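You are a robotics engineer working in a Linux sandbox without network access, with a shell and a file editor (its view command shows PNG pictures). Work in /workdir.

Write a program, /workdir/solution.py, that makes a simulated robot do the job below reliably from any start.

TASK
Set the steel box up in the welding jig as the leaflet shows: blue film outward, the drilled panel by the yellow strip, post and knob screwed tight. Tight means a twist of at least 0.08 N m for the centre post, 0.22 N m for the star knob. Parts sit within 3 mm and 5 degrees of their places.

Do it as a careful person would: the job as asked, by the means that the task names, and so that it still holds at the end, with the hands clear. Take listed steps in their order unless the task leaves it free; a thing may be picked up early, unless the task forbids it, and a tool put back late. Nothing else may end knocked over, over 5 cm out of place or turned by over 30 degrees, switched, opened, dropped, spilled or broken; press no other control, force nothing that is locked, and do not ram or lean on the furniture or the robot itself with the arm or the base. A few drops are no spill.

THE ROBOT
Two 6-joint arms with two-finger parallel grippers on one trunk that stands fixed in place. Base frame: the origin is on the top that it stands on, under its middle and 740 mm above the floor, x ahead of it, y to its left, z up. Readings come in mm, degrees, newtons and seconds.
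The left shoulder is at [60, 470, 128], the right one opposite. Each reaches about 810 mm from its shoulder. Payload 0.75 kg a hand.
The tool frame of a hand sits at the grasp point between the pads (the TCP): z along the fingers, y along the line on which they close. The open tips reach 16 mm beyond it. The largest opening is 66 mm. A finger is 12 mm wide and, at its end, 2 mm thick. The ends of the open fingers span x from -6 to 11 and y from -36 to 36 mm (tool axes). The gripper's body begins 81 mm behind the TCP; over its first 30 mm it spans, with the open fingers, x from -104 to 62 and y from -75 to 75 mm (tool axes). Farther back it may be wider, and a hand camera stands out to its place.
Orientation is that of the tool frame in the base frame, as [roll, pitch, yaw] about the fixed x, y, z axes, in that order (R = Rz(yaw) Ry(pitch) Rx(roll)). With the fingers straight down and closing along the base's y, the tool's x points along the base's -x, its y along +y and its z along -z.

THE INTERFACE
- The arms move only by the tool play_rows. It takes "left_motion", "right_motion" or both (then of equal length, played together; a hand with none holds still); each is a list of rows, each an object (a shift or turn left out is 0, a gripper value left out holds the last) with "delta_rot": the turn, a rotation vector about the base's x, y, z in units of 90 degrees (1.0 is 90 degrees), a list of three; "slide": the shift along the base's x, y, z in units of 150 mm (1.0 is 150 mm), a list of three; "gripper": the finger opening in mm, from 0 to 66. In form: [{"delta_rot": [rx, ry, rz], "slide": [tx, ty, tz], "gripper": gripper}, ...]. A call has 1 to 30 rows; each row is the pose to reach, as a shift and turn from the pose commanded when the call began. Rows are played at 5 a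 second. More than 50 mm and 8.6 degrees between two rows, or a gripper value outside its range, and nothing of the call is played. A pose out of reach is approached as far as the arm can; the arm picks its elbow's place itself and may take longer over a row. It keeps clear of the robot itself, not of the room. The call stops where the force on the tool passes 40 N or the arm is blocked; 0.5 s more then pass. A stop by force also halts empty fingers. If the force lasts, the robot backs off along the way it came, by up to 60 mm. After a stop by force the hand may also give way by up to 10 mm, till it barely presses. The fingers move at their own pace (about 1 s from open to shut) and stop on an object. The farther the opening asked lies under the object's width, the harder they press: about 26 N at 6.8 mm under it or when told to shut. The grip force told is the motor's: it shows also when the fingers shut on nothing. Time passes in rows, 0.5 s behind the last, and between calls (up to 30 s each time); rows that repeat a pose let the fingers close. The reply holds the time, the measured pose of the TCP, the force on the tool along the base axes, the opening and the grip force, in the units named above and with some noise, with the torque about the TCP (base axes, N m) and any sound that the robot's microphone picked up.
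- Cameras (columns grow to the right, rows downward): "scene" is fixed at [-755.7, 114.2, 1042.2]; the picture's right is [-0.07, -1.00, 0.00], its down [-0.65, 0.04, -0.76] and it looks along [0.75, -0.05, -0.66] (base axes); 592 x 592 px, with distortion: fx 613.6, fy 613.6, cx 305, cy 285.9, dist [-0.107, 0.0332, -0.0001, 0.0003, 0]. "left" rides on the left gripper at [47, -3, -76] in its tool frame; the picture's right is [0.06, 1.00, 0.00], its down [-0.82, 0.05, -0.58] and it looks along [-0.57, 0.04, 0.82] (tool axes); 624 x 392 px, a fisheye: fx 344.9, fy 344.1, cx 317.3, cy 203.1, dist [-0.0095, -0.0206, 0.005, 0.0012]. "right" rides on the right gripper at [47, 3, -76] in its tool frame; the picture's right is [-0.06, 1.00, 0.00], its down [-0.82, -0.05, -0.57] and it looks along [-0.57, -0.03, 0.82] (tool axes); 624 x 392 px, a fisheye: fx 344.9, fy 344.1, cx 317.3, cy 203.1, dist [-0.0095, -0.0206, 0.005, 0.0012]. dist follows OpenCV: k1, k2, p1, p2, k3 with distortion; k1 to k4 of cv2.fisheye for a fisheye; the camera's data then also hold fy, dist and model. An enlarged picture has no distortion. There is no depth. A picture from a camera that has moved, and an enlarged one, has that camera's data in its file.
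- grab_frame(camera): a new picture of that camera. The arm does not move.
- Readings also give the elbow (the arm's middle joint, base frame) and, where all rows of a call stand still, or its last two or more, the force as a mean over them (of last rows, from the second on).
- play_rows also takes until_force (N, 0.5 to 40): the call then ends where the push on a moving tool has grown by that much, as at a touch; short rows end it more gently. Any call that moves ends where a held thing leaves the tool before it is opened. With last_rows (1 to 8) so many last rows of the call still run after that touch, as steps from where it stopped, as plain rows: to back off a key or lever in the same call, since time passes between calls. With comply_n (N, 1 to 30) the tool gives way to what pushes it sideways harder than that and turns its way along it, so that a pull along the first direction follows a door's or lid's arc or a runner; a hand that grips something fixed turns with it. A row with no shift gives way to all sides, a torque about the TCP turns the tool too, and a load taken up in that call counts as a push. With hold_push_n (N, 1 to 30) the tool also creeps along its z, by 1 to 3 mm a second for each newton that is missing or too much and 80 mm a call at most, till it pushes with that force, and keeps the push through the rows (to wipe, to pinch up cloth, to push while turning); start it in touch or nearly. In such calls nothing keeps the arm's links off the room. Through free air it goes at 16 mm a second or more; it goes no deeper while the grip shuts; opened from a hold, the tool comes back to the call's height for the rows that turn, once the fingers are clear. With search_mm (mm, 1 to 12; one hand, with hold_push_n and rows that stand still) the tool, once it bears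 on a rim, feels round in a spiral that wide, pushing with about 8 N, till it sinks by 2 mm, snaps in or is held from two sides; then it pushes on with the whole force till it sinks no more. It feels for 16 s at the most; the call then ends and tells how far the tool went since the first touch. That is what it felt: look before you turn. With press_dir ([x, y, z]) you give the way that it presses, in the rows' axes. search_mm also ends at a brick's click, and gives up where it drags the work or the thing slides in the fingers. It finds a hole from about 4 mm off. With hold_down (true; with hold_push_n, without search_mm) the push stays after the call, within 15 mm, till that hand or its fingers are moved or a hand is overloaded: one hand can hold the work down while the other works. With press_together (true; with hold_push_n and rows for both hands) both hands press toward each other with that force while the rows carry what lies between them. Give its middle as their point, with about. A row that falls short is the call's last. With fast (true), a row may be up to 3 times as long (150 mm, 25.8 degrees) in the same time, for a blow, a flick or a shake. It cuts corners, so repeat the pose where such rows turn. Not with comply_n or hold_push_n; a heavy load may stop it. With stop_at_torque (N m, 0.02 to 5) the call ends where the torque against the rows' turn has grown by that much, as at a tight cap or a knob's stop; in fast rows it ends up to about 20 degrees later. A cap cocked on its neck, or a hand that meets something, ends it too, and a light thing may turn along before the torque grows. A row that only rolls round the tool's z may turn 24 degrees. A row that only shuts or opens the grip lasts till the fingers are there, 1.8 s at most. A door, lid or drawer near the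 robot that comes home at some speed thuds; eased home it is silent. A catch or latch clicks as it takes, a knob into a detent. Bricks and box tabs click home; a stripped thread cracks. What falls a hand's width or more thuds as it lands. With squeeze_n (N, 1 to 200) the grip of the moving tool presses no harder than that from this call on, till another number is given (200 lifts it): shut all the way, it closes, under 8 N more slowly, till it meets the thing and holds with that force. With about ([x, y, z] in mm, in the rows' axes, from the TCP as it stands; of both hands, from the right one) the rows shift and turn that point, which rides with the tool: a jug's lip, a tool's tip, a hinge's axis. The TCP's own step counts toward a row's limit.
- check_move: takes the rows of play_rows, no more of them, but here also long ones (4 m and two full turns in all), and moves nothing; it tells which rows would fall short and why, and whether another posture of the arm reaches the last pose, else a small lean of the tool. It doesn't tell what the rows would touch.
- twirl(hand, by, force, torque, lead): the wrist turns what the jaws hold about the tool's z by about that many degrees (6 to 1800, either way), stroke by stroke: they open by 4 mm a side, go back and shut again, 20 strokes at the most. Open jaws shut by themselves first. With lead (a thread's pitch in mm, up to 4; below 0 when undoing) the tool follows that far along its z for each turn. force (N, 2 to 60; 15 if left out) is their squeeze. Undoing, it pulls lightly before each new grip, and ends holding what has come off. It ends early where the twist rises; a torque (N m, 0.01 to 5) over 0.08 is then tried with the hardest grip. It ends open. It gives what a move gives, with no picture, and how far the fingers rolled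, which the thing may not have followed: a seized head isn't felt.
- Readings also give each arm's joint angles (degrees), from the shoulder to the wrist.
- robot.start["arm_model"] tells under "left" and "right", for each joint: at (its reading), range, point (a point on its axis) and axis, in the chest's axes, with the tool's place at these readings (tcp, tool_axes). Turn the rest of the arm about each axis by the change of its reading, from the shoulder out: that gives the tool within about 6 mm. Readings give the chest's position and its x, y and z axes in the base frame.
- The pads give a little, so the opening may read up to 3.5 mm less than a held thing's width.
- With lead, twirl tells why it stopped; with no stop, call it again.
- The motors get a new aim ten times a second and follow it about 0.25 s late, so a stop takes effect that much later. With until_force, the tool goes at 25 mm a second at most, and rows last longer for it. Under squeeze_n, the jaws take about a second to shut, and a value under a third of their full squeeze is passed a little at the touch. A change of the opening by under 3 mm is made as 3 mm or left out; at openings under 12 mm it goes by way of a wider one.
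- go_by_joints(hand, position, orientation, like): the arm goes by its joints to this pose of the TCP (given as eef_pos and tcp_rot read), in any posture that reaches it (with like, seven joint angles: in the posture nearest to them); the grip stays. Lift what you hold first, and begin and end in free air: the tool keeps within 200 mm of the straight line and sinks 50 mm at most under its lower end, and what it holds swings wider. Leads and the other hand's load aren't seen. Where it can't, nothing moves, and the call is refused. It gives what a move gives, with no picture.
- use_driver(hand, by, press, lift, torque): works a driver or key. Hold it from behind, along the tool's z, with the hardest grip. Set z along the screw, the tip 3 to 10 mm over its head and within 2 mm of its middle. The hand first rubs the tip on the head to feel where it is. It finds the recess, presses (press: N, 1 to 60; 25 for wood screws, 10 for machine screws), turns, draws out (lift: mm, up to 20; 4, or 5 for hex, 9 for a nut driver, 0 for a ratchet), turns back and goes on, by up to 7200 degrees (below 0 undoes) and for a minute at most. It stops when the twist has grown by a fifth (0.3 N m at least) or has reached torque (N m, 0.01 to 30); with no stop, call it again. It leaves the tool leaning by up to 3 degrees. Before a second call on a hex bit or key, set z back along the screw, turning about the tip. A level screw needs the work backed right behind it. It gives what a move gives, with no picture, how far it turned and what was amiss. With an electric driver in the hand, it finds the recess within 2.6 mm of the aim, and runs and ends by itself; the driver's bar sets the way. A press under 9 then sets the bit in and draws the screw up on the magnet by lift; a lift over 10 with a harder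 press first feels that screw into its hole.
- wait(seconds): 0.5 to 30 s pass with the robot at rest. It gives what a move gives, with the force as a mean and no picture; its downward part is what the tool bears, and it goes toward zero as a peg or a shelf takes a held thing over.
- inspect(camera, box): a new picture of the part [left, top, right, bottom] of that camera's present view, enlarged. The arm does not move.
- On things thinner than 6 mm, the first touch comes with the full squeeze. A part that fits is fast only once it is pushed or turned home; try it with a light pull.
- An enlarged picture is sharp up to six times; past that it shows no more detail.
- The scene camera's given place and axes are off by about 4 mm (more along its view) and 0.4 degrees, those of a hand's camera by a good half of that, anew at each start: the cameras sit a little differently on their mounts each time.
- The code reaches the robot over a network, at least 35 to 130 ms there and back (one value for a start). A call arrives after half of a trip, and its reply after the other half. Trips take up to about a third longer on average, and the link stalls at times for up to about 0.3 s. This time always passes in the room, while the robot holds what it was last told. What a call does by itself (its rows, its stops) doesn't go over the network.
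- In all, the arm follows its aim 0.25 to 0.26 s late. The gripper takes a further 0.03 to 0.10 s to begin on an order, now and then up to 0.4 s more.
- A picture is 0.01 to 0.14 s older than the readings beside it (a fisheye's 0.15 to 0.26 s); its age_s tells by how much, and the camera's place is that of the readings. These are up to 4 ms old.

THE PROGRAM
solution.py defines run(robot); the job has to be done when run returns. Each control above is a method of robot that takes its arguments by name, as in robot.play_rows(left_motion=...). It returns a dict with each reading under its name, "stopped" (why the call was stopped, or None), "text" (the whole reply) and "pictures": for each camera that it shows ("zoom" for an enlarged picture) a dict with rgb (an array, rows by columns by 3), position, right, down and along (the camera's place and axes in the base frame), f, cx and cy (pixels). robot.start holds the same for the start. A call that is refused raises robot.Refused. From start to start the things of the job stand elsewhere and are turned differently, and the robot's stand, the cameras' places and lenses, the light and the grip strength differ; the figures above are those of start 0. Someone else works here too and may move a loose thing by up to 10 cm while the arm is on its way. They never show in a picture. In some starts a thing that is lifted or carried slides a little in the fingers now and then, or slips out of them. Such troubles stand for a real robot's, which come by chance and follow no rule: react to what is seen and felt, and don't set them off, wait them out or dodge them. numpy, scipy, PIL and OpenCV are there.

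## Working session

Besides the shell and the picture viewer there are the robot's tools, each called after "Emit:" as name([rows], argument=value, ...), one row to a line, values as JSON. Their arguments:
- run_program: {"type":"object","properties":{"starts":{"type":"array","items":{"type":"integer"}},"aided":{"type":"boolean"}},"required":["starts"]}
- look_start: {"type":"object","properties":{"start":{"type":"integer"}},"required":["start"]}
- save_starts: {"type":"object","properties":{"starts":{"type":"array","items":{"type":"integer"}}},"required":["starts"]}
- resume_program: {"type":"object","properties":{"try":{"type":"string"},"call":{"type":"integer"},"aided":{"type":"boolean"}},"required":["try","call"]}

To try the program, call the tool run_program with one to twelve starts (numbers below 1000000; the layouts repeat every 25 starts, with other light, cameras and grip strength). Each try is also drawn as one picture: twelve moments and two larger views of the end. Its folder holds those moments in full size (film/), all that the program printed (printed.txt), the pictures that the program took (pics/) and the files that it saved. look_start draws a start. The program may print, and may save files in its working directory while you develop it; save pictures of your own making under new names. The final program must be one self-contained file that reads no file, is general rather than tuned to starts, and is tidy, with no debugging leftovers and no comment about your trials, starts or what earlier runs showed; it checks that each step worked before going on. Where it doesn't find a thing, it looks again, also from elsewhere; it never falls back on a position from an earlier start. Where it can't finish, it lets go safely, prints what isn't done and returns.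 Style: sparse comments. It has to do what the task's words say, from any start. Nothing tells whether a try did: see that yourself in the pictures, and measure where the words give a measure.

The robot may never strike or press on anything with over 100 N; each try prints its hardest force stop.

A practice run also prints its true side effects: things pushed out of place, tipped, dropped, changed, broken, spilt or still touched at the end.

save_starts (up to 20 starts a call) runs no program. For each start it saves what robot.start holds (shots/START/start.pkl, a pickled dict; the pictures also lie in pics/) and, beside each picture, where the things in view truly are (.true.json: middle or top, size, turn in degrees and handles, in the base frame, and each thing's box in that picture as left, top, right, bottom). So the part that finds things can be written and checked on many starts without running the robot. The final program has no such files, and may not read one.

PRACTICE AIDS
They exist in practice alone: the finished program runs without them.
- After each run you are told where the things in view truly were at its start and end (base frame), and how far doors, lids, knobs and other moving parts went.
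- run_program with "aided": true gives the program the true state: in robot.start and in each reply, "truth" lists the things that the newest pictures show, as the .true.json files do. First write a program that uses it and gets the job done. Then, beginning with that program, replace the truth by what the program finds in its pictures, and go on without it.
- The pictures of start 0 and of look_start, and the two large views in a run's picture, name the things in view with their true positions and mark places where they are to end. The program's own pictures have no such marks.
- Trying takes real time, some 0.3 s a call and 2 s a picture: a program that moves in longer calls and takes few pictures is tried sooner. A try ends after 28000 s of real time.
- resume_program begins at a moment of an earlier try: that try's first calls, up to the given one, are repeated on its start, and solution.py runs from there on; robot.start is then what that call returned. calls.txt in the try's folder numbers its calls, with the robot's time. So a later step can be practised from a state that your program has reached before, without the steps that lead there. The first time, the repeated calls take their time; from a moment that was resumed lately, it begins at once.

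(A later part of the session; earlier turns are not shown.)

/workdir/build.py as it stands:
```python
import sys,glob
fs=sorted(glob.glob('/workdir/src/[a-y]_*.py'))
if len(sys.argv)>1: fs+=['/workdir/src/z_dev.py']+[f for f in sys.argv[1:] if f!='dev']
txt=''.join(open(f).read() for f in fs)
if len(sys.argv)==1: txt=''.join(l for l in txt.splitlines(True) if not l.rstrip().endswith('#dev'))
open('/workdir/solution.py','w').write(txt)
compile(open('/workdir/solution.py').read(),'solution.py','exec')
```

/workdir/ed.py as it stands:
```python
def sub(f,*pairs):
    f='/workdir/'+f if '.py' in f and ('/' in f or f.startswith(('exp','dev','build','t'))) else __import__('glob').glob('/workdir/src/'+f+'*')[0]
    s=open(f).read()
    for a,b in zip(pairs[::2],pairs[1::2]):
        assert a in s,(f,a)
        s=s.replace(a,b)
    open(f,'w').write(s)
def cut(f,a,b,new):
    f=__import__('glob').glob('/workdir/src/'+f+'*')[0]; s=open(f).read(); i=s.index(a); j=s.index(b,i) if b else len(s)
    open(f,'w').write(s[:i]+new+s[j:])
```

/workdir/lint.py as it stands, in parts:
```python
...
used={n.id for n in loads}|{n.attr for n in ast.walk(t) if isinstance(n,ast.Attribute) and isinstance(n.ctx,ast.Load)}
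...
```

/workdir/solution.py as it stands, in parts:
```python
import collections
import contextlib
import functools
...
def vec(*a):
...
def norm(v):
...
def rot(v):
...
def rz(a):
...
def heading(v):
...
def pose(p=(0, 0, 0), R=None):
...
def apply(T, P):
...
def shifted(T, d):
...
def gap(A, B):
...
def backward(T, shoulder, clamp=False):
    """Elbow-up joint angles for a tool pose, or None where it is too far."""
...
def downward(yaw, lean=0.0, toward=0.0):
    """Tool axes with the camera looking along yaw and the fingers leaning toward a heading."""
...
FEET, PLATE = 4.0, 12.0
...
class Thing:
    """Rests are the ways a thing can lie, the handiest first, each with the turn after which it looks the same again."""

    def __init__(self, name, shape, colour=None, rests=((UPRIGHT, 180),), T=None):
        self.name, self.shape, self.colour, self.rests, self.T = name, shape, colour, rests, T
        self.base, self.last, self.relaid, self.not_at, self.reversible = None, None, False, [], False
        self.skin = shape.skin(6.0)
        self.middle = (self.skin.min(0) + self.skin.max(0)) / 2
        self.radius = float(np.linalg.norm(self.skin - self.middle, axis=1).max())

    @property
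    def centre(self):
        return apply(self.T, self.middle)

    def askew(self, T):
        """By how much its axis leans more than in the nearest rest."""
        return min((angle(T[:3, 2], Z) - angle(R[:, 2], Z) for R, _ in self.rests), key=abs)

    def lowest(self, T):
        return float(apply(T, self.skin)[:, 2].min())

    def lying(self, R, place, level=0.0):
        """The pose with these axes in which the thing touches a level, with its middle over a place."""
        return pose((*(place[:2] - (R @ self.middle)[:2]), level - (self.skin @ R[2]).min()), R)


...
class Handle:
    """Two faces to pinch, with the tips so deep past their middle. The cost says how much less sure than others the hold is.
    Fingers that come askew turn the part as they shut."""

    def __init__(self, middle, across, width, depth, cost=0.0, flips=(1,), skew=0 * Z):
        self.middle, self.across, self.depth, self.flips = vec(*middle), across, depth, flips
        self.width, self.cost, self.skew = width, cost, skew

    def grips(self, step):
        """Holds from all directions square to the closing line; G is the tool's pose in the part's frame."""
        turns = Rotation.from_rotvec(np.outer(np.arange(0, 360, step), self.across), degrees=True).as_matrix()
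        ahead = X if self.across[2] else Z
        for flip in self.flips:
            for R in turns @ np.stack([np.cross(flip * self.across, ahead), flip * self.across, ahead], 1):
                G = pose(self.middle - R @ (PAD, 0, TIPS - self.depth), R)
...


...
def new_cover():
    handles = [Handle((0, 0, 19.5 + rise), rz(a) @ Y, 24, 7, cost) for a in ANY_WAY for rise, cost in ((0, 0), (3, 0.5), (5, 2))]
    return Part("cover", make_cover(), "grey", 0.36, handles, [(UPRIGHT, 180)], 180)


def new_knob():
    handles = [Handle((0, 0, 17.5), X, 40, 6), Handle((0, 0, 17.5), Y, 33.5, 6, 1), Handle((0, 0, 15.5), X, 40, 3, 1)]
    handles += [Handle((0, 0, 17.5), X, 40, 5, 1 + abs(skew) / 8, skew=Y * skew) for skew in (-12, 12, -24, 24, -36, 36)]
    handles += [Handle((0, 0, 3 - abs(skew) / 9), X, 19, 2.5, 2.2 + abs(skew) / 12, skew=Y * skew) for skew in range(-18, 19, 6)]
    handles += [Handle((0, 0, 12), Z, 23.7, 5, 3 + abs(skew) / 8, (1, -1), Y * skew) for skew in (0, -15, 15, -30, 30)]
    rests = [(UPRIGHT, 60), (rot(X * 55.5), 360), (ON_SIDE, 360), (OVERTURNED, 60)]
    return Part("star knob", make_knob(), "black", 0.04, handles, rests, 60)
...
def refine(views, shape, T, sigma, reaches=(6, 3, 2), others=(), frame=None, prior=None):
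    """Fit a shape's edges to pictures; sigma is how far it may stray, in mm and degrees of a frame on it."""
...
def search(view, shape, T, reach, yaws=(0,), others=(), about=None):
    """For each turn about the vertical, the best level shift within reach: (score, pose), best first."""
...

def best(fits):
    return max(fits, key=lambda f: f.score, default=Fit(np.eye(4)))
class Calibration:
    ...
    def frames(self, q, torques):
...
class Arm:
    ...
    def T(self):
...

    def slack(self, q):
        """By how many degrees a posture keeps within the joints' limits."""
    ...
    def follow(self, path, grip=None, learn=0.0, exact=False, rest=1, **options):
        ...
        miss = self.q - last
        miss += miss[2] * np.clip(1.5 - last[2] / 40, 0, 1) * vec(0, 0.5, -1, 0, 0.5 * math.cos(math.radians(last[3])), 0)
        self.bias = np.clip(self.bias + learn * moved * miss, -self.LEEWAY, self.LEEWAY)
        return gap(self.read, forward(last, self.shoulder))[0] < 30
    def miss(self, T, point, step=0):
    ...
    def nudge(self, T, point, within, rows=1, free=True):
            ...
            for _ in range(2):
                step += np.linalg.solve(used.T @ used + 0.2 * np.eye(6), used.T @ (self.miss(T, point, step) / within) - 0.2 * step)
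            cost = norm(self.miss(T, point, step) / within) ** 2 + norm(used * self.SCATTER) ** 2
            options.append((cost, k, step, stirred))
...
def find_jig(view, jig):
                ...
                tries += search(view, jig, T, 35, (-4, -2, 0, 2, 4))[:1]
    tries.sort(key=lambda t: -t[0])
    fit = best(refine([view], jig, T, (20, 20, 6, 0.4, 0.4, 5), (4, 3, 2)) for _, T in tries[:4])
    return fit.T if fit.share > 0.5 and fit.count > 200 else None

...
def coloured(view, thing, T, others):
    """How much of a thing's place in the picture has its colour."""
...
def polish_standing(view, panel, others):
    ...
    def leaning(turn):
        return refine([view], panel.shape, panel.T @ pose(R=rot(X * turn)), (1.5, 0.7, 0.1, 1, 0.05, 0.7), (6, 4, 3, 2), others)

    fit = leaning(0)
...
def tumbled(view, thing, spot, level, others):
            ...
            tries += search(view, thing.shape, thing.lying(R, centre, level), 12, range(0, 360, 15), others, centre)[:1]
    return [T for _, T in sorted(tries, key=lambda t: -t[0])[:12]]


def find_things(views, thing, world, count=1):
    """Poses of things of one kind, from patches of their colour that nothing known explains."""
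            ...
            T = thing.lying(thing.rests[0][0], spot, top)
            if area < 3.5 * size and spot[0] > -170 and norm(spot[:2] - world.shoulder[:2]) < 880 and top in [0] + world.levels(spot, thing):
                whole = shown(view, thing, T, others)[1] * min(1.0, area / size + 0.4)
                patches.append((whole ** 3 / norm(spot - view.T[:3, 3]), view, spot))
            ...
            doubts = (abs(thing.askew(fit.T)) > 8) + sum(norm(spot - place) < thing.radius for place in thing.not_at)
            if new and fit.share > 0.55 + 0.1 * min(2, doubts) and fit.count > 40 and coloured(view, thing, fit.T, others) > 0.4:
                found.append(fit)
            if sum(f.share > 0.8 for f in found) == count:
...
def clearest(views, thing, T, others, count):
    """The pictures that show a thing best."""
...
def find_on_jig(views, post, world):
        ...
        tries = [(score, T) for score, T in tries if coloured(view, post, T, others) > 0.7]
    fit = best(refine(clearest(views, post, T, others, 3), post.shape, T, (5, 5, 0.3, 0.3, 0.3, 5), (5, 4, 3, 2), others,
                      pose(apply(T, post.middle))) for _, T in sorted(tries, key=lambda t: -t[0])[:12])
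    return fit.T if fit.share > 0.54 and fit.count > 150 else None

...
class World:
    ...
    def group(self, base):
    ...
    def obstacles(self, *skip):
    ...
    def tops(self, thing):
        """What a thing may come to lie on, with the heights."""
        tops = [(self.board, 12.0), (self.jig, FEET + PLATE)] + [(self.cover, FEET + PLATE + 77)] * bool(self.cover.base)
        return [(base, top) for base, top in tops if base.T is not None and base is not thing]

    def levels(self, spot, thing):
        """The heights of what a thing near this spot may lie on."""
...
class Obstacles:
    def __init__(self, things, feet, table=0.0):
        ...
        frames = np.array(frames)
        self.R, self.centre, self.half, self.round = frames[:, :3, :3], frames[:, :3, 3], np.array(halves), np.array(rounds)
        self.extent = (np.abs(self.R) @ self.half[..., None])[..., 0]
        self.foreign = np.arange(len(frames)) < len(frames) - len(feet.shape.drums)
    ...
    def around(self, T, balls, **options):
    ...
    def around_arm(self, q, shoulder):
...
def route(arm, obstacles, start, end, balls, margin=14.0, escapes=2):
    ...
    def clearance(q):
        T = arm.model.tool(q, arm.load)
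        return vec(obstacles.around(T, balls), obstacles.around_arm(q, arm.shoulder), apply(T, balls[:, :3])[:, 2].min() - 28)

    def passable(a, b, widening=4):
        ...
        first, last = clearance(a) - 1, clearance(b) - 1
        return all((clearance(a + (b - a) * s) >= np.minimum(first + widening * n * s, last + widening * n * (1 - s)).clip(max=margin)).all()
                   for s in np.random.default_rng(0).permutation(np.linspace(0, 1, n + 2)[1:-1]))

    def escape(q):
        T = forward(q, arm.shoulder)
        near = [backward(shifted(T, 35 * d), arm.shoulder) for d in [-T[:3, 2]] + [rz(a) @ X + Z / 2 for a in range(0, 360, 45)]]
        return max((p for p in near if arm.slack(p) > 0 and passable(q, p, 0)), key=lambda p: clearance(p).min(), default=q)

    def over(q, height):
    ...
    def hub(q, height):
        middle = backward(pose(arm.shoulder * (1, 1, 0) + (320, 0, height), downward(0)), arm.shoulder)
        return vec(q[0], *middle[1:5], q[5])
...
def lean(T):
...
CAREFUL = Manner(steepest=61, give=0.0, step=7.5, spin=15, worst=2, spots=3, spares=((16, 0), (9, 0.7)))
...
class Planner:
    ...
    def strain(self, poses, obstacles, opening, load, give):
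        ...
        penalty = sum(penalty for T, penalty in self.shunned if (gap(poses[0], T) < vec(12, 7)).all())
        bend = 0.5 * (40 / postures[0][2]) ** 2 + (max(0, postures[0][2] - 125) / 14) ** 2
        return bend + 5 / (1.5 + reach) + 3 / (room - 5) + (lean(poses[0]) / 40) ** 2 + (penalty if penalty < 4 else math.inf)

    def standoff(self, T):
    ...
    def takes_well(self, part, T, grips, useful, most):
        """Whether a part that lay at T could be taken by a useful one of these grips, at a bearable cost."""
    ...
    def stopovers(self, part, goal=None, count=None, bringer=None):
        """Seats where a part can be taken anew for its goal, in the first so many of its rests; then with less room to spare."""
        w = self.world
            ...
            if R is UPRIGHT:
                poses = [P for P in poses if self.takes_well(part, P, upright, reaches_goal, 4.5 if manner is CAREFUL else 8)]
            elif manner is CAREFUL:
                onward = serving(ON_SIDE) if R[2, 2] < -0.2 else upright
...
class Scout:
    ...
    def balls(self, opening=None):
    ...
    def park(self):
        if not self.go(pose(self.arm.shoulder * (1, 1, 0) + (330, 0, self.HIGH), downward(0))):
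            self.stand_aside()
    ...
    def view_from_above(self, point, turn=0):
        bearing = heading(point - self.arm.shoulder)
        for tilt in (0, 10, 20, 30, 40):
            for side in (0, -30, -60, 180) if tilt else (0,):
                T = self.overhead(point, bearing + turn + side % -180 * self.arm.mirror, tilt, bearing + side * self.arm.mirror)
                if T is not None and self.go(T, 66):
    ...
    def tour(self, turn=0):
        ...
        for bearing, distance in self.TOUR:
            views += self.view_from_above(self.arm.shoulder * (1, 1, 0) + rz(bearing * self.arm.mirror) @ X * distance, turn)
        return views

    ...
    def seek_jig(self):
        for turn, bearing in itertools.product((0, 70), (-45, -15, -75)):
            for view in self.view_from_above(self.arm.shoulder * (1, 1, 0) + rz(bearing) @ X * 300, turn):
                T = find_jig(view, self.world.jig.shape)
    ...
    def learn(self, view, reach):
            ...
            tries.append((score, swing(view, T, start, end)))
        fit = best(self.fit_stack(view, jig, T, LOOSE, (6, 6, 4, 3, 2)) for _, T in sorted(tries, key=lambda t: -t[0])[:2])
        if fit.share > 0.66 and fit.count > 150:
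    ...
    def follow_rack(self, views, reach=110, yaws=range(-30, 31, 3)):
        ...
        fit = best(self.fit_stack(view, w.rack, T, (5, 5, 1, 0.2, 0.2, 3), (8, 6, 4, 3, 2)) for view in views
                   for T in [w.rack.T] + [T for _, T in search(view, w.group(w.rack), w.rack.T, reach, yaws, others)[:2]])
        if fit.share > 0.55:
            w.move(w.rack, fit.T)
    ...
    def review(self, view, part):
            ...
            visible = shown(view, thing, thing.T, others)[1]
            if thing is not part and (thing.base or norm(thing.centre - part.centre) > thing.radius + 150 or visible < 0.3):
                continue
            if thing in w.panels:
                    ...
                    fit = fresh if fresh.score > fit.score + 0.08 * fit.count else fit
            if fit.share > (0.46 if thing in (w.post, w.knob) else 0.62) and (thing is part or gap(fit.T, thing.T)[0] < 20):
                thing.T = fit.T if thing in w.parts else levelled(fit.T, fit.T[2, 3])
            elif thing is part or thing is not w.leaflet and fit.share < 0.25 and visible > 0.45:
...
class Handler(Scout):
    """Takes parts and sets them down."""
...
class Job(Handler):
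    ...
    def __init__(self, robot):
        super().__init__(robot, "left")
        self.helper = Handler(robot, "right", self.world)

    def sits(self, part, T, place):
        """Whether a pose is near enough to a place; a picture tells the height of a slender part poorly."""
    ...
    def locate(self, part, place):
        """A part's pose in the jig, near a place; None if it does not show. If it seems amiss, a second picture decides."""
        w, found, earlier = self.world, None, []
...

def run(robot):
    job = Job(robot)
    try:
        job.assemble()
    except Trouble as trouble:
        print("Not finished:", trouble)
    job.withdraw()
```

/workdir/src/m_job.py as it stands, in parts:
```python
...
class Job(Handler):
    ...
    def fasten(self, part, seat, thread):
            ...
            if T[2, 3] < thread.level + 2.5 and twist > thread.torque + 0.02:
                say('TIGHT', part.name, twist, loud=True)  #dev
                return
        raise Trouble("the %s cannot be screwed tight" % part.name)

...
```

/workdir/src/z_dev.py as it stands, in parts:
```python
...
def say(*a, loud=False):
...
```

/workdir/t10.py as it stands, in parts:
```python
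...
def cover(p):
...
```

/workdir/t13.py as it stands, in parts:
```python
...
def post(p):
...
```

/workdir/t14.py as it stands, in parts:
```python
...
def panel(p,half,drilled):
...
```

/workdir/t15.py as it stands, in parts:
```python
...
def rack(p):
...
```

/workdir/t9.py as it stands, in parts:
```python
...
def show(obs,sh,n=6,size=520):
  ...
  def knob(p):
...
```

```bash
cd /workdir; python3 - <<'E'
from ed import *
sub('a_geom','import collections\n','''"""Sets the steel box up in the welding jig: post, purge ring, blocks, panels, cover, washer, star knob.

Edge models of the things are fitted to the hand camera's pictures. The jig serves to calibrate the arm.
Lengths are in mm, angles in degrees; T is a pose as a 4 x 4 matrix, q a posture as six joint angles.
"""
import collections
''')
sub('d_things',
'''    """Rests are the ways a thing can lie, the handiest first, each with the turn after which it looks the same again."""
''','''    """Rests are the ways it can lie, the handiest first, each with the turn after which it looks the same."""
''',
'''    """Two faces to pinch, with the tips so deep past their middle. The cost says how much less sure than others the hold is.
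    Fingers that come askew turn the part as they shut."""
''','''    """Two faces to pinch, with the tips so deep past their middle; the less sure the hold, the higher its cost.
    Fingers that come askew turn the part as they shut."""
''',
'''    handles = [Handle((0, 0, 19.5 + rise), rz(a) @ Y, 24, 7, cost) for a in ANY_WAY for rise, cost in ((0, 0), (3, 0.5), (5, 2))]
''','''    handles = [Handle((0, 0, 19.5 + rise), rz(a) @ Y, 24, 7, cost)
               for a in ANY_WAY for rise, cost in ((0, 0), (3, 0.5), (5, 2))]
''',
'''    handles += [Handle((0, 0, 17.5), X, 40, 5, 1 + abs(skew) / 8, skew=Y * skew) for skew in (-12, 12, -24, 24, -36, 36)]
    handles += [Handle((0, 0, 3 - abs(skew) / 9), X, 19, 2.5, 2.2 + abs(skew) / 12, skew=Y * skew) for skew in range(-18, 19, 6)]
    handles += [Handle((0, 0, 12), Z, 23.7, 5, 3 + abs(skew) / 8, (1, -1), Y * skew) for skew in (0, -15, 15, -30, 30)]
''','''    handles += [Handle((0, 0, 17.5), X, 40, 5, 1 + abs(a) / 8, skew=Y * a) for a in (-12, 12, -24, 24, -36, 36)]
    handles += [Handle((0, 0, 3 - abs(a) / 9), X, 19, 2.5, 2.2 + abs(a) / 12, skew=Y * a) for a in range(-18, 19, 6)]
    handles += [Handle((0, 0, 12), Z, 23.7, 5, 3 + abs(a) / 8, (1, -1), Y * a) for a in (0, -15, 15, -30, 30)]
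''')
sub('g_arm',
'''        miss += miss[2] * np.clip(1.5 - last[2] / 40, 0, 1) * vec(0, 0.5, -1, 0, 0.5 * math.cos(math.radians(last[3])), 0)
''','''        straight = np.clip(1.5 - last[2] / 40, 0, 1)
        miss += miss[2] * straight * vec(0, 0.5, -1, 0, 0.5 * math.cos(math.radians(last[3])), 0)
''',
'''                step += np.linalg.solve(used.T @ used + 0.2 * np.eye(6), used.T @ (self.miss(T, point, step) / within) - 0.2 * step)
''','''                pull = used.T @ (self.miss(T, point, step) / within) - 0.2 * step
                step += np.linalg.solve(used.T @ used + 0.2 * np.eye(6), pull)
''')
sub('h_find',
'''        return refine([view], panel.shape, panel.T @ pose(R=rot(X * turn)), (1.5, 0.7, 0.1, 1, 0.05, 0.7), (6, 4, 3, 2), others)
''','''        T = panel.T @ pose(R=rot(X * turn))
        return refine([view], panel.shape, T, (1.5, 0.7, 0.1, 1, 0.05, 0.7), (6, 4, 3, 2), others)
''',
'''            if area < 3.5 * size and spot[0] > -170 and norm(spot[:2] - world.shoulder[:2]) < 880 and top in [0] + world.levels(spot, thing):
''','''            near = spot[0] > -170 and norm(spot[:2] - world.shoulder[:2]) < 880
            if near and area < 3.5 * size and top in [0] + world.levels(spot, thing):
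''',
'''            if new and fit.share > 0.55 + 0.1 * min(2, doubts) and fit.count > 40 and coloured(view, thing, fit.T, others) > 0.4:
''','''            sure = fit.share > 0.55 + 0.1 * min(2, doubts) and fit.count > 40
            if new and sure and coloured(view, thing, fit.T, others) > 0.4:
''',
'''    fit = best(refine(clearest(views, post, T, others, 3), post.shape, T, (5, 5, 0.3, 0.3, 0.3, 5), (5, 4, 3, 2), others,
                      pose(apply(T, post.middle))) for _, T in sorted(tries, key=lambda t: -t[0])[:12])
''','''    fit = best(refine(clearest(views, post, T, others, 3), post.shape, T, (5, 5, 0.3, 0.3, 0.3, 5), (5, 4, 3, 2),
                      others, pose(apply(T, post.middle))) for T in likeliest(tries, 12))
''',
'''    return [T for _, T in sorted(tries, key=lambda t: -t[0])[:12]]
''','''    return likeliest(tries, 12)
''',
'''    tries.sort(key=lambda t: -t[0])
    fit = best(refine([view], jig, T, (20, 20, 6, 0.4, 0.4, 5), (4, 3, 2)) for _, T in tries[:4])
''','''    fit = best(refine([view], jig, T, (20, 20, 6, 0.4, 0.4, 5), (4, 3, 2)) for T in likeliest(tries, 4))
''')
sub('e_fit','''def best(fits):''','''def likeliest(tries, count):
    return [T for _, T in sorted(tries, key=lambda t: -t[0])[:count]]


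def best(fits):''')
sub('i_world',
'''        tops = [(self.board, 12.0), (self.jig, FEET + PLATE)] + [(self.cover, FEET + PLATE + 77)] * bool(self.cover.base)
''','''        tops = [(self.board, 12.0), (self.jig, FEET + PLATE)]
        if self.cover.base:
            tops.append((self.cover, FEET + PLATE + 77))
''',
'''        self.R, self.centre, self.half, self.round = frames[:, :3, :3], frames[:, :3, 3], np.array(halves), np.array(rounds)
''','''        self.R, self.centre = frames[:, :3, :3], frames[:, :3, 3]
        self.half, self.round = np.array(halves), np.array(rounds)
''',
'''        return vec(obstacles.around(T, balls), obstacles.around_arm(q, arm.shoulder), apply(T, balls[:, :3])[:, 2].min() - 28)
''','''        lowest = apply(T, balls[:, :3])[:, 2].min()
        return vec(obstacles.around(T, balls), obstacles.around_arm(q, arm.shoulder), lowest - 28)
''',
'''        return all((clearance(a + (b - a) * s) >= np.minimum(first + widening * n * s, last + widening * n * (1 - s)).clip(max=margin)).all()
                   for s in np.random.default_rng(0).permutation(np.linspace(0, 1, n + 2)[1:-1]))
''','''        for s in np.random.default_rng(0).permutation(np.linspace(0, 1, n + 2)[1:-1]):
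            needed = np.minimum(first + widening * n * s, last + widening * n * (1 - s)).clip(max=margin)
            if (clearance(a + (b - a) * s) < needed).any():
                return False
        return True
''',
'''        near = [backward(shifted(T, 35 * d), arm.shoulder) for d in [-T[:3, 2]] + [rz(a) @ X + Z / 2 for a in range(0, 360, 45)]]
        return max((p for p in near if arm.slack(p) > 0 and passable(q, p, 0)), key=lambda p: clearance(p).min(), default=q)
''','''        directions = [-T[:3, 2]] + [rz(a) @ X + Z / 2 for a in range(0, 360, 45)]
        near = [backward(shifted(T, 35 * d), arm.shoulder) for d in directions]
        near = [p for p in near if arm.slack(p) > 0 and passable(q, p, 0)]
        return max(near, key=lambda p: clearance(p).min(), default=q)
''')
sub('j_plan',
'''        bend = 0.5 * (40 / postures[0][2]) ** 2 + (max(0, postures[0][2] - 125) / 14) ** 2
        return bend + 5 / (1.5 + reach) + 3 / (room - 5) + (lean(poses[0]) / 40) ** 2 + (penalty if penalty < 4 else math.inf)
''','''        if penalty >= 4:
            return math.inf
        bend = 0.5 * (40 / postures[0][2]) ** 2 + (max(0, postures[0][2] - 125) / 14) ** 2
        return bend + 5 / (1.5 + reach) + 3 / (room - 5) + (lean(poses[0]) / 40) ** 2 + penalty
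''',
'''"""Seats where a part can be taken anew for its goal, in the first so many of its rests; then with less room to spare."""''',
'''"""Seats where a part can be taken anew for its goal, in the first so many of its rests; the safest first."""''',
'''                poses = [P for P in poses if self.takes_well(part, P, upright, reaches_goal, 4.5 if manner is CAREFUL else 8)]
''','''                most = 4.5 if manner is CAREFUL else 8
                poses = [P for P in poses if self.takes_well(part, P, upright, reaches_goal, most)]
''')
sub('k_eyes',
'''        bearing = heading(point - self.arm.shoulder)
        for tilt in (0, 10, 20, 30, 40):''','''        bearing, mirror = heading(point - self.arm.shoulder), self.arm.mirror
        for tilt in (0, 10, 20, 30, 40):''',
"bearing + turn + side % -180 * self.arm.mirror, tilt, bearing + side * self.arm.mirror)","bearing + turn + side % -180 * mirror, tilt, bearing + side * mirror)",
'''            views += self.view_from_above(self.arm.shoulder * (1, 1, 0) + rz(bearing * self.arm.mirror) @ X * distance, turn)
''','''            views += self.view_from_above(self.arm.afield(bearing, distance), turn)
''',
"self.view_from_above(self.arm.shoulder * (1, 1, 0) + rz(bearing) @ X * 300, turn)","self.view_from_above(self.arm.afield(bearing, 300), turn)",
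"pose(self.arm.shoulder * (1, 1, 0) + (330, 0, self.HIGH), downward(0))","pose(self.arm.afield(0, 330) + Z * self.HIGH, downward(0))",
"for _, T in sorted(tries, key=lambda t: -t[0])[:2])","for T in likeliest(tries, 2))",
'''                   for T in [w.rack.T] + [T for _, T in search(view, w.group(w.rack), w.rack.T, reach, yaws, others)[:2]])
''','''                   for T in [w.rack.T] + likeliest(search(view, w.group(w.rack), w.rack.T, reach, yaws, others), 2))
''',
'''            if thing is not part and (thing.base or norm(thing.centre - part.centre) > thing.radius + 150 or visible < 0.3):
''','''            beside = norm(thing.centre - part.centre) <= thing.radius + 150
            if thing is not part and (thing.base or not beside or visible < 0.3):
''',
'''            if fit.share > (0.46 if thing in (w.post, w.knob) else 0.62) and (thing is part or gap(fit.T, thing.T)[0] < 20):
''','''            least = 0.46 if thing in (w.post, w.knob) else 0.62
            if fit.share > least and (thing is part or gap(fit.T, thing.T)[0] < 20):
''')
sub('g_arm','''    def slack(self, q):''','''    def afield(self, bearing, distance):
        """The point of the table that lies so far from the shoulder; the right arm's bearings are mirrored."""
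        return self.shoulder * (1, 1, 0) + rz(bearing * self.mirror) @ X * distance

    def slack(self, q):''')
sub('i_world',"pose(arm.shoulder * (1, 1, 0) + (320, 0, height), downward(0))","pose(arm.afield(0, 320) + Z * height, downward(0))")
sub('m_job',
'''"""A part's pose in the jig, near a place; None if it does not show. If it seems amiss, a second picture decides."""''',
'''"""A part's pose in the jig, near a place, or None. Where it seems amiss, a second picture decides."""''',
'''        self.helper = Handler(robot, "right", self.world)
''','''        self.helper = Handler(robot, "right", self.world)
        self.tight = []
''',
'''                say('TIGHT', part.name, twist, loud=True)  #dev
''','''                say('TIGHT', part.name, twist, loud=True)  #dev
                self.tight.append(part)
''',
'''

def run(robot):''','''
    def undone(self):
        w = self.world
        return (["set the %s in place" % part.name for part in w.parts if part.base is not w.jig]
                + ["tighten the %s" % part.name for part in (w.post, w.knob) if part not in self.tight])


def run(robot):''',
'''    except Trouble as trouble:
        print("Not finished:", trouble)
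    except Exception: traceback.print_exc(file=sys.stdout)  #dev
''','''    except Exception as trouble:
        if not isinstance(trouble, Trouble): traceback.print_exc(file=sys.stdout)  #dev
        print("Stopped because %s. Not done: %s." % (trouble, ", ".join(job.undone())))
''')
E
python3 build.py && python3 lint.py; awk 'length>120 {print FNR": "$0}' solution.py
```

```text
undefined names set()
unknown attributes {'go_by_joints', 'Refused', 'check_move', '_replace', 'wait', 'inspect', 'play_rows', 'grab_frame'}
unused set()
```

Emit:
run_program(starts=[110,111,112,113,114,115,116,117,118,119])

```text
start 110: the program ran to its end; ended at 1082 s after 717 calls; force stops 0; side effects: none; picture: runs/050_start110/film.png
truly, at the start (base frame, mm): slotted block middle [90.0, 65.0, 14.0], turned 49.0 degrees; drilled side panel middle [439.0, 519.0, 45.0], turned -48.0 degrees; slotted block middle [201.0, 1.0, 14.0], turned 142.0 degrees; short side panel middle [404.0, 488.0, 45.0], turned -48.0 degrees; slotted block middle [272.0, 41.0, 14.0], turned -33.0 degrees; long side panel middle [473.0, 549.0, 45.0], turned -48.0 degrees; slotted block middle [69.0, 210.0, 14.0], turned 13.0 degrees; short side panel middle [370.0, 458.0, 45.0], turned -48.0 degrees; purge ring middle [706.0, 315.0, 7.0], turned 18.0 degrees; top cover middle [144.0, -175.0, 15.0], turned 5.0 degrees; thrust washer middle [521.0, 610.0, 5.0], turned 76.0 degrees; centre post middle [626.0, 411.0, 70.0], turned -151.0 degrees; star knob middle [472.0, 338.0, 24.0], turned -165.0 degrees; panel rack middle [421.0, 504.0, 14.0], turned -138.0 degrees; peg board middle [560.0, 374.0, 12.0], turned -151.0 degrees
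truly, at the end (base frame, mm): slotted block middle [359.0, 207.0, 30.0], turned 46.0 degrees; drilled side panel middle [279.0, 287.0, 56.0], turned -136.0 degrees; slotted block middle [377.0, 313.0, 30.0], turned 136.0 degrees; slotted block middle [271.0, 295.0, 30.0], turned -136.0 degrees; slotted block middle [253.0, 189.0, 30.0], turned -45.0 degrees; short side panel middle [369.0, 305.0, 56.0], turned 135.0 degrees; top cover middle [316.0, 250.0, 98.0], turned 44.0 degrees; thrust washer middle [315.0, 250.0, 118.0], turned -91.0 degrees; centre post middle [315.0, 251.0, 75.0], turned 88.0 degrees; star knob middle [315.0, 251.0, 135.0], turned -7.0 degrees; leaflet middle [503.0, 24.0, 133.0], turned -131.0 degrees; panel rack middle [420.0, 503.0, 14.0], turned -138.0 degrees; peg board middle [560.0, 374.0, 12.0], turned -151.0 degrees

start 111: the program ran to its end; ended at 1171 s after 744 calls; force stops 0; side effects: none; picture: runs/050_start111/film.png
truly, at the start (base frame, mm): slotted block middle [404.0, 124.0, 14.0], turned 86.0 degrees; drilled side panel middle [526.0, 539.0, 45.0], turned -38.0 degrees; slotted block middle [80.0, 206.0, 14.0], turned -29.0 degrees; short side panel middle [498.0, 503.0, 45.0], turned -38.0 degrees; slotted block middle [159.0, 70.0, 14.0], turned -97.0 degrees; long side panel middle [555.0, 576.0, 45.0], turned -38.0 degrees; slotted block middle [289.0, -1.0, 14.0], turned -117.0 degrees; short side panel middle [469.0, 467.0, 45.0], turned -38.0 degrees; purge ring middle [755.0, 519.0, 7.0], turned 163.0 degrees; top cover middle [201.0, -185.0, 15.0], turned 136.0 degrees; thrust washer middle [761.0, 294.0, 5.0], turned 109.0 degrees; centre post middle [678.0, 468.0,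 70.0], turned -133.0 degrees; star knob middle [481.0, 302.0, 12.0], turned 90.0 degrees; leaflet middle [540.0, 9.0, 133.0], turned -137.0 degrees; panel rack middle [512.0, 521.0, 14.0], turned -128.0 degrees; peg board middle [627.0, 413.0, 12.0], turned -133.0 degrees
truly, at the end (base frame, mm): slotted block middle [359.0, 207.0, 30.0], turned 46.0 degrees; drilled side panel middle [279.0, 287.0, 56.0], turned -136.0 degrees; slotted block middle [377.0, 313.0, 30.0], turned 135.0 degrees; short side panel middle [260.0, 198.0, 56.0], turned -45.0 degrees; slotted block middle [271.0, 295.0, 30.0], turned -135.0 degrees; long side panel middle [350.0, 215.0, 56.0], turned 45.0 degrees; slotted block middle [253.0, 189.0, 30.0], turned -45.0 degrees; short side panel middle [369.0, 305.0, 56.0], turned 135.0 degrees; top cover middle [315.0, 250.0, 98.0], turned -137.0 degrees; thrust washer middle [315.0, 252.0, 118.0], turned 25.0 degrees; centre post middle [315.0, 251.0, 75.0], turned -102.0 degrees; star knob middle [315.0, 251.0, 135.0], turned -121.0 degrees; leaflet middle [540.0, 9.0, 133.0], turned -137.0 degrees; panel rack middle [512.0, 521.0, 14.0], turned -128.0 degrees; peg board middle [627.0, 413.0, 12.0], turned -133.0 degrees

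start 112: the program ran to its end; ended at 1142 s after 721 calls; force stops 0; side effects: none; picture: runs/050_start112/film.png
truly, at the start (base frame, mm): drilled side panel middle [438.0, 542.0, 45.0], turned -41.0 degrees; slotted block middle [284.0, 20.0, 14.0], turned -66.0 degrees; short side panel middle [407.0, 507.0, 45.0], turned -41.0 degrees; slotted block middle [88.0, 291.0, 14.0], turned -76.0 degrees; long side panel middle [468.0, 577.0, 45.0], turned -41.0 degrees; slotted block middle [361.0, 73.0, 14.0], turned -148.0 degrees; short side panel middle [377.0, 473.0, 45.0], turned -41.0 degrees; purge ring middle [467.0, 316.0, 7.0], turned 141.0 degrees; top cover middle [225.0, -180.0, 15.0], turned 113.0 degrees; thrust washer middle [421.0, 398.0, 5.0], turned -126.0 degrees; centre post middle [684.0, 458.0, 70.0], turned -163.0 degrees; star knob middle [515.0, 428.0, 24.0], turned 0.0 degrees; panel rack middle [423.0, 525.0, 14.0], turned -131.0 degrees; peg board middle [612.0, 436.0, 12.0], turned -163.0 degrees
truly, at the end (base frame, mm): slotted block middle [271.0, 295.0, 30.0], turned -134.0 degrees; drilled side panel middle [279.0, 288.0, 56.0], turned -135.0 degrees; slotted block middle [253.0, 190.0, 30.0], turned -45.0 degrees; short side panel middle [261.0, 198.0, 56.0], turned -45.0 degrees; slotted block middle [377.0, 313.0, 30.0], turned 135.0 degrees; slotted block middle [359.0, 207.0, 30.0], turned 45.0 degrees; short side panel middle [369.0, 304.0, 56.0], turned 135.0 degrees; top cover middle [314.0, 251.0, 98.0], turned 45.0 degrees; thrust washer middle [314.0, 251.0, 118.0], turned -23.0 degrees; centre post middle [315.0, 251.0, 75.0], turned -102.0 degrees; star knob middle [315.0, 251.0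, 135.0], turned 108.0 degrees; leaflet middle [506.0, -6.0, 133.0], turned -129.0 degrees; panel rack middle [422.0, 524.0, 14.0], turned -131.0 degrees; peg board middle [612.0, 436.0, 12.0], turned -163.0 degrees

start 113: the program ran to its end; ended at 1104 s after 687 calls; force stops 0; side effects: none; picture: runs/050_start113/film.png
truly, at the start (base frame, mm): slotted block middle [170.0, 363.0, 14.0], turned 162.0 degrees; drilled side panel middle [437.0, 459.0, 45.0], turned -61.0 degrees; slotted block middle [227.0, -29.0, 14.0], turned -148.0 degrees; short side panel middle [397.0, 436.0, 45.0], turned -61.0 degrees; slotted block middle [402.0, 96.0, 14.0], turned 139.0 degrees; long side panel middle [478.0, 481.0, 45.0], turned -61.0 degrees; slotted block middle [105.0, 16.0, 14.0], turned -142.0 degrees; short side panel middle [357.0, 414.0, 45.0], turned -61.0 degrees; purge ring middle [675.0, 505.0, 7.0], turned -162.0 degrees; top cover middle [164.0, -167.0, 15.0], turned -73.0 degrees; thrust washer middle [518.0, 213.0, 5.0], turned -8.0 degrees; centre post middle [623.0, 441.0, 70.0], turned -117.0 degrees; star knob middle [643.0, 270.0, 12.0], turned 120.0 degrees; panel rack middle [417.0, 447.0, 14.0], turned -151.0 degrees
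truly, at the end (base frame, mm): slotted block middle [324.0, 171.0, 30.0], turned 45.0 degrees; drilled side panel middle [243.0, 251.0, 56.0], turned -136.0 degrees; slotted block middle [235.0, 260.0, 30.0], turned -136.0 degrees; short side panel middle [333.0, 269.0, 56.0], turned 135.0 degrees; slotted block middle [218.0, 154.0, 30.0], turned -45.0 degrees; slotted block middle [342.0, 278.0, 30.0], turned 135.0 degrees; short side panel middle [226.0, 162.0, 56.0], turned -45.0 degrees; top cover middle [280.0, 214.0, 98.0], turned -135.0 degrees; thrust washer middle [280.0, 215.0, 118.0], turned 141.0 degrees; centre post middle [279.0, 216.0, 75.0], turned 93.0 degrees; star knob middle [279.0, 216.0, 135.0], turned -107.0 degrees; leaflet middle [492.0, -34.0, 133.0], turned -135.0 degrees; panel rack middle [417.0, 447.0, 14.0], turned -151.0 degrees; peg board middle [589.0, 374.0, 12.0], turned -117.0 degrees

start 114: the program ran to its end; ended at 1318 s after 826 calls; force stops 0; side effects: none; picture: runs/050_start114/film.png
truly, at the start (base frame, mm): slotted block middle [92.0, 177.0, 14.0], turned 32.0 degrees; drilled side panel middle [556.0, 481.0, 45.0], turned -48.0 degrees; slotted block middle [224.0, 49.0, 14.0], turned -84.0 degrees; short side panel middle [522.0, 451.0, 45.0], turned -48.0 degrees; slotted block middle [382.0, 70.0, 14.0], turned 18.0 degrees; long side panel middle [590.0, 512.0, 45.0], turned -48.0 degrees; slotted block middle [104.0, 86.0, 14.0], turned 16.0 degrees; short side panel middle [488.0, 420.0, 45.0], turned -48.0 degrees; purge ring middle [518.0, 297.0, 7.0], turned 7.0 degrees; top cover middle [238.0, -186.0, 15.0], turned -31.0 degrees; thrust washer middle [391.0, 501.0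, 5.0], turned -149.0 degrees; centre post middle [721.0, 456.0, 70.0], turned -107.0 degrees; star knob middle [756.0, 289.0, 12.0], turned 72.0 degrees; panel rack middle [539.0, 466.0, 14.0], turned -138.0 degrees
truly, at the end (base frame, mm): slotted block middle [253.0, 189.0, 30.0], turned -45.0 degrees; drilled side panel middle [279.0, 287.0, 56.0], turned -134.0 degrees; slotted block middle [377.0, 313.0, 30.0], turned 135.0 degrees; short side panel middle [369.0, 304.0, 56.0], turned 135.0 degrees; slotted block middle [270.0, 296.0, 30.0], turned -135.0 degrees; slotted block middle [359.0, 207.0, 30.0], turned 45.0 degrees; short side panel middle [261.0, 197.0, 56.0], turned -45.0 degrees; top cover middle [314.0, 251.0, 98.0], turned 45.0 degrees; thrust washer middle [315.0, 251.0, 118.0], turned 75.0 degrees; centre post middle [315.0, 251.0, 74.0], turned 122.0 degrees; star knob middle [315.0, 251.0, 135.0], turned 96.0 degrees; leaflet middle [564.0, 25.0, 133.0], turned -134.0 degrees; panel rack middle [539.0, 466.0, 14.0], turned -138.0 degrees

start 115: the program ran to its end; ended at 1152 s after 715 calls; force stops 0; side effects: none; picture: runs/050_start115/film.png
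truly, at the start (base frame, mm): slotted block middle [47.0, 140.0, 14.0], turned 110.0 degrees; drilled side panel middle [503.0, 448.0, 45.0], turned -30.0 degrees; slotted block middle [80.0, 251.0, 14.0], turned 75.0 degrees; short side panel middle [480.0, 409.0, 45.0], turned -30.0 degrees; slotted block middle [413.0, 125.0, 14.0], turned -41.0 degrees; long side panel middle [526.0, 488.0, 45.0], turned -30.0 degrees; slotted block middle [325.0, 14.0, 14.0], turned -179.0 degrees; short side panel middle [457.0, 369.0, 45.0], turned -30.0 degrees; purge ring middle [743.0, 483.0, 7.0], turned 102.0 degrees; top cover middle [218.0, -127.0, 15.0], turned -88.0 degrees; thrust washer middle [529.0, 285.0, 5.0], turned 143.0 degrees; centre post middle [735.0, 419.0, 70.0], turned -151.0 degrees; star knob middle [558.0, 230.0, 12.0], turned -78.0 degrees; panel rack middle [492.0, 428.0, 14.0], turned -120.0 degrees
truly, at the end (base frame, mm): slotted block middle [359.0, 207.0, 30.0], turned 46.0 degrees; drilled side panel middle [279.0, 287.0, 56.0], turned -136.0 degrees; slotted block middle [377.0, 313.0, 30.0], turned 135.0 degrees; short side panel middle [261.0, 198.0, 56.0], turned -45.0 degrees; slotted block middle [271.0, 295.0, 30.0], turned -136.0 degrees; slotted block middle [253.0, 189.0, 30.0], turned -45.0 degrees; short side panel middle [369.0, 305.0, 56.0], turned 135.0 degrees; top cover middle [316.0, 252.0, 98.0], turned 44.0 degrees; thrust washer middle [315.0, 252.0, 118.0], turned -83.0 degrees; centre post middle [315.0, 251.0, 75.0], turned 73.0 degrees; star knob middle [315.0, 251.0, 135.0], turned 110.0 degrees; panel rack middle [492.0, 428.0, 14.0], turned -120.0 degrees; leaflet middle [552.0, 7.0, 133.0], turned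 -135.0 degrees

start 116: the program ran to its end; ended at 1194 s after 750 calls; force stops 0; side effects: none; picture: runs/050_start116/film.png
truly, at the start (base frame, mm): slotted block middle [36.0, 238.0, 14.0], turned -102.0 degrees; drilled side panel middle [475.0, 572.0, 45.0], turned -37.0 degrees; slotted block middle [396.0, 188.0, 14.0], turned 123.0 degrees; short side panel middle [447.0, 535.0, 45.0], turned -37.0 degrees; slotted block middle [241.0, 81.0, 14.0], turned 0.0 degrees; long side panel middle [502.0, 608.0, 45.0], turned -37.0 degrees; slotted block middle [113.0, 161.0, 14.0], turned 100.0 degrees; short side panel middle [420.0, 498.0, 45.0], turned -37.0 degrees; purge ring middle [513.0, 271.0, 13.0], turned 127.0 degrees; top cover middle [166.0, -172.0, 15.0], turned -67.0 degrees; thrust washer middle [727.0, 433.0, 5.0], turned -26.0 degrees; centre post middle [602.0, 445.0, 70.0], turned -126.0 degrees; star knob middle [459.0, 313.0, 15.0], turned 23.0 degrees; leaflet middle [495.0, 44.0, 133.0], turned -137.0 degrees; panel rack middle [461.0, 553.0, 14.0], turned -127.0 degrees; peg board middle [558.0, 384.0, 12.0], turned -126.0 degrees
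truly, at the end (base frame, mm): drilled side panel middle [243.0, 323.0, 56.0], turned -135.0 degrees; slotted block middle [235.0, 331.0, 30.0], turned -135.0 degrees; short side panel middle [225.0, 233.0, 56.0], turned -45.0 degrees; slotted block middle [217.0, 224.0, 30.0], turned -45.0 degrees; long side panel middle [315.0, 250.0, 56.0], turned 46.0 degrees; slotted block middle [323.0, 242.0, 30.0], turned 46.0 degrees; short side panel middle [334.0, 340.0, 56.0], turned 135.0 degrees; top cover middle [279.0, 286.0, 98.0], turned -134.0 degrees; thrust washer middle [279.0, 287.0, 118.0], turned -165.0 degrees; centre post middle [279.0, 286.0, 75.0], turned -113.0 degrees; star knob middle [279.0, 286.0, 135.0], turned 73.0 degrees; leaflet middle [495.0, 44.0, 133.0], turned -137.0 degrees; peg board middle [557.0, 384.0, 12.0], turned -126.0 degrees; panel rack middle [461.0, 553.0, 14.0], turned -127.0 degrees

start 117: the program ran to its end; ended at 1221 s after 763 calls; force stops 0; side effects: none; picture: runs/050_start117/film.png
truly, at the start (base frame, mm): slotted block middle [95.0, 178.0, 14.0], turned -44.0 degrees; drilled side panel middle [477.0, 472.0, 45.0], turned -31.0 degrees; slotted block middle [251.0, 17.0, 14.0], turned -115.0 degrees; short side panel middle [453.0, 433.0, 45.0], turned -31.0 degrees; slotted block middle [202.0, 78.0, 14.0], turned -41.0 degrees; long side panel middle [500.0, 512.0, 45.0], turned -31.0 degrees; slotted block middle [115.0, 14.0, 14.0], turned -58.0 degrees; short side panel middle [429.0, 393.0, 45.0], turned -31.0 degrees; purge ring middle [663.0, 273.0, 7.0], turned -152.0 degrees; top cover middle [278.0, -169.0, 15.0], turned -25.0 degrees; thrust washer middle [780.0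, 228.0, 5.0], turned 59.0 degrees; centre post middle [656.0, 429.0, 70.0], turned -127.0 degrees; star knob middle [516.0, 247.0, 12.0], turned 86.0 degrees; panel rack middle [465.0, 453.0, 14.0], turned -121.0 degrees; leaflet middle [517.0, 50.0, 133.0], turned -135.0 degrees
truly, at the end (base frame, mm): slotted block middle [253.0, 189.0, 30.0], turned -45.0 degrees; drilled side panel middle [279.0, 287.0, 56.0], turned -135.0 degrees; slotted block middle [271.0, 295.0, 30.0], turned -135.0 degrees; short side panel middle [261.0, 198.0, 56.0], turned -45.0 degrees; slotted block middle [359.0, 207.0, 30.0], turned 46.0 degrees; slotted block middle [377.0, 313.0, 30.0], turned 135.0 degrees; short side panel middle [369.0, 305.0, 56.0], turned 135.0 degrees; purge ring middle [314.0, 251.0, 23.0], turned 133.0 degrees; top cover middle [316.0, 251.0, 98.0], turned -135.0 degrees; thrust washer middle [315.0, 251.0, 118.0], turned 164.0 degrees; centre post middle [315.0, 251.0, 75.0], turned 97.0 degrees; star knob middle [315.0, 251.0, 135.0], turned -4.0 degrees; leaflet middle [517.0, 50.0, 133.0], turned -135.0 degrees; panel rack middle [465.0, 452.0, 14.0], turned -121.0 degrees; peg board middle [611.0, 369.0, 12.0], turned -127.0 degrees

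start 118: the program ran to its end; ended at 1086 s after 686 calls; force stops 0; side effects: none; picture: runs/050_start118/film.png
truly, at the start (base frame, mm): slotted block middle [271.0, 27.0, 14.0], turned -57.0 degrees; drilled side panel middle [491.0, 461.0, 45.0], turned -57.0 degrees; slotted block middle [111.0, 313.0, 14.0], turned -59.0 degrees; short side panel middle [453.0, 436.0, 45.0], turned -57.0 degrees; slotted block middle [192.0, 84.0, 14.0], turned 73.0 degrees; long side panel middle [530.0, 486.0, 45.0], turned -57.0 degrees; slotted block middle [137.0, 156.0, 14.0], turned -151.0 degrees; short side panel middle [414.0, 411.0, 45.0], turned -57.0 degrees; purge ring middle [671.0, 315.0, 19.0], turned 51.0 degrees; top cover middle [198.0, -181.0, 15.0], turned -105.0 degrees; thrust washer middle [637.0, 517.0, 5.0], turned -125.0 degrees; centre post middle [724.0, 435.0, 70.0], turned -108.0 degrees; star knob middle [549.0, 299.0, 12.0], turned -19.0 degrees; panel rack middle [472.0, 449.0, 14.0], turned -147.0 degrees; leaflet middle [535.0, 9.0, 133.0], turned -131.0 degrees
truly, at the end (base frame, mm): slotted block middle [271.0, 296.0, 30.0], turned -135.0 degrees; drilled side panel middle [279.0, 288.0, 56.0], turned -135.0 degrees; slotted block middle [359.0, 207.0, 30.0], turned 45.0 degrees; short side panel middle [260.0, 198.0, 56.0], turned -45.0 degrees; slotted block middle [253.0, 189.0, 30.0], turned -45.0 degrees; short side panel middle [368.0, 305.0, 56.0], turned 135.0 degrees; top cover middle [315.0, 250.0, 98.0], turned -135.0 degrees; thrust washer middle [315.0, 252.0, 118.0], turned 113.0 degrees; centre post middle [315.0, 251.0, 75.0], turned 116.0 degrees; star knob middle [315.0,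 251.0, 135.0], turned 113.0 degrees; panel rack middle [471.0, 448.0, 14.0], turned -147.0 degrees; leaflet middle [535.0, 9.0, 133.0], turned -131.0 degrees

start 119: the program ran to its end; ended at 1241 s after 773 calls; force stops 0; side effects: none; picture: runs/050_start119/film.png
truly, at the start (base frame, mm): slotted block middle [31.0, 265.0, 14.0], turned -152.0 degrees; drilled side panel middle [499.0, 518.0, 45.0], turned -29.0 degrees; slotted block middle [273.0, 1.0, 14.0], turned -95.0 degrees; short side panel middle [477.0, 478.0, 45.0], turned -29.0 degrees; slotted block middle [383.0, 93.0, 14.0], turned 16.0 degrees; long side panel middle [522.0, 558.0, 45.0], turned -29.0 degrees; slotted block middle [76.0, 187.0, 14.0], turned 132.0 degrees; short side panel middle [454.0, 438.0, 45.0], turned -29.0 degrees; purge ring middle [506.0, 303.0, 7.0], turned -171.0 degrees; top cover middle [161.0, -81.0, 15.0], turned -37.0 degrees; thrust washer middle [706.0, 336.0, 5.0], turned 157.0 degrees; centre post middle [660.0, 475.0, 70.0], turned -127.0 degrees; star knob middle [658.0, 262.0, 12.0], turned -128.0 degrees; panel rack middle [488.0, 498.0, 14.0], turned -119.0 degrees
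truly, at the end (base frame, mm): slotted block middle [377.0, 313.0, 30.0], turned 135.0 degrees; drilled side panel middle [279.0, 288.0, 56.0], turned -135.0 degrees; slotted block middle [253.0, 189.0, 30.0], turned -45.0 degrees; short side panel middle [369.0, 305.0, 56.0], turned 135.0 degrees; slotted block middle [270.0, 295.0, 30.0], turned -135.0 degrees; slotted block middle [359.0, 207.0, 30.0], turned 46.0 degrees; short side panel middle [261.0, 198.0, 56.0], turned -45.0 degrees; purge ring middle [315.0, 250.0, 23.0], turned 38.0 degrees; top cover middle [315.0, 251.0, 98.0], turned 45.0 degrees; thrust washer middle [314.0, 252.0, 118.0], turned 77.0 degrees; centre post middle [315.0, 251.0, 75.0], turned 97.0 degrees; star knob middle [315.0, 251.0, 135.0], turned 54.0 degrees; leaflet middle [530.0, 26.0, 133.0], turned -135.0 degrees; panel rack middle [488.0, 498.0, 14.0], turned -119.0 degrees; peg board middle [614.0, 415.0, 12.0], turned -127.0 degrees
```

```bash
cd /workdir; cp -r src backups/14; cp solution.py backups/final1.py
ls runs/050_start110 runs/050_start110/film; python3 -c "
from PIL import Image
im=Image.open('runs/050_start110/film.png'); print(im.size)"
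```

```text
runs/050_start110:
calls.txt
film
film.png
pics
printed.txt
solution.py

runs/050_start110/film:
00_0s.png
01_36s.png
02_89s.png
03_129s.png
04_189s.png
05_270s.png
06_340s.png
07_474s.png
08_653s.png
09_803s.png
10_945s.png
11_1082s.png
(1280, 1000)
```

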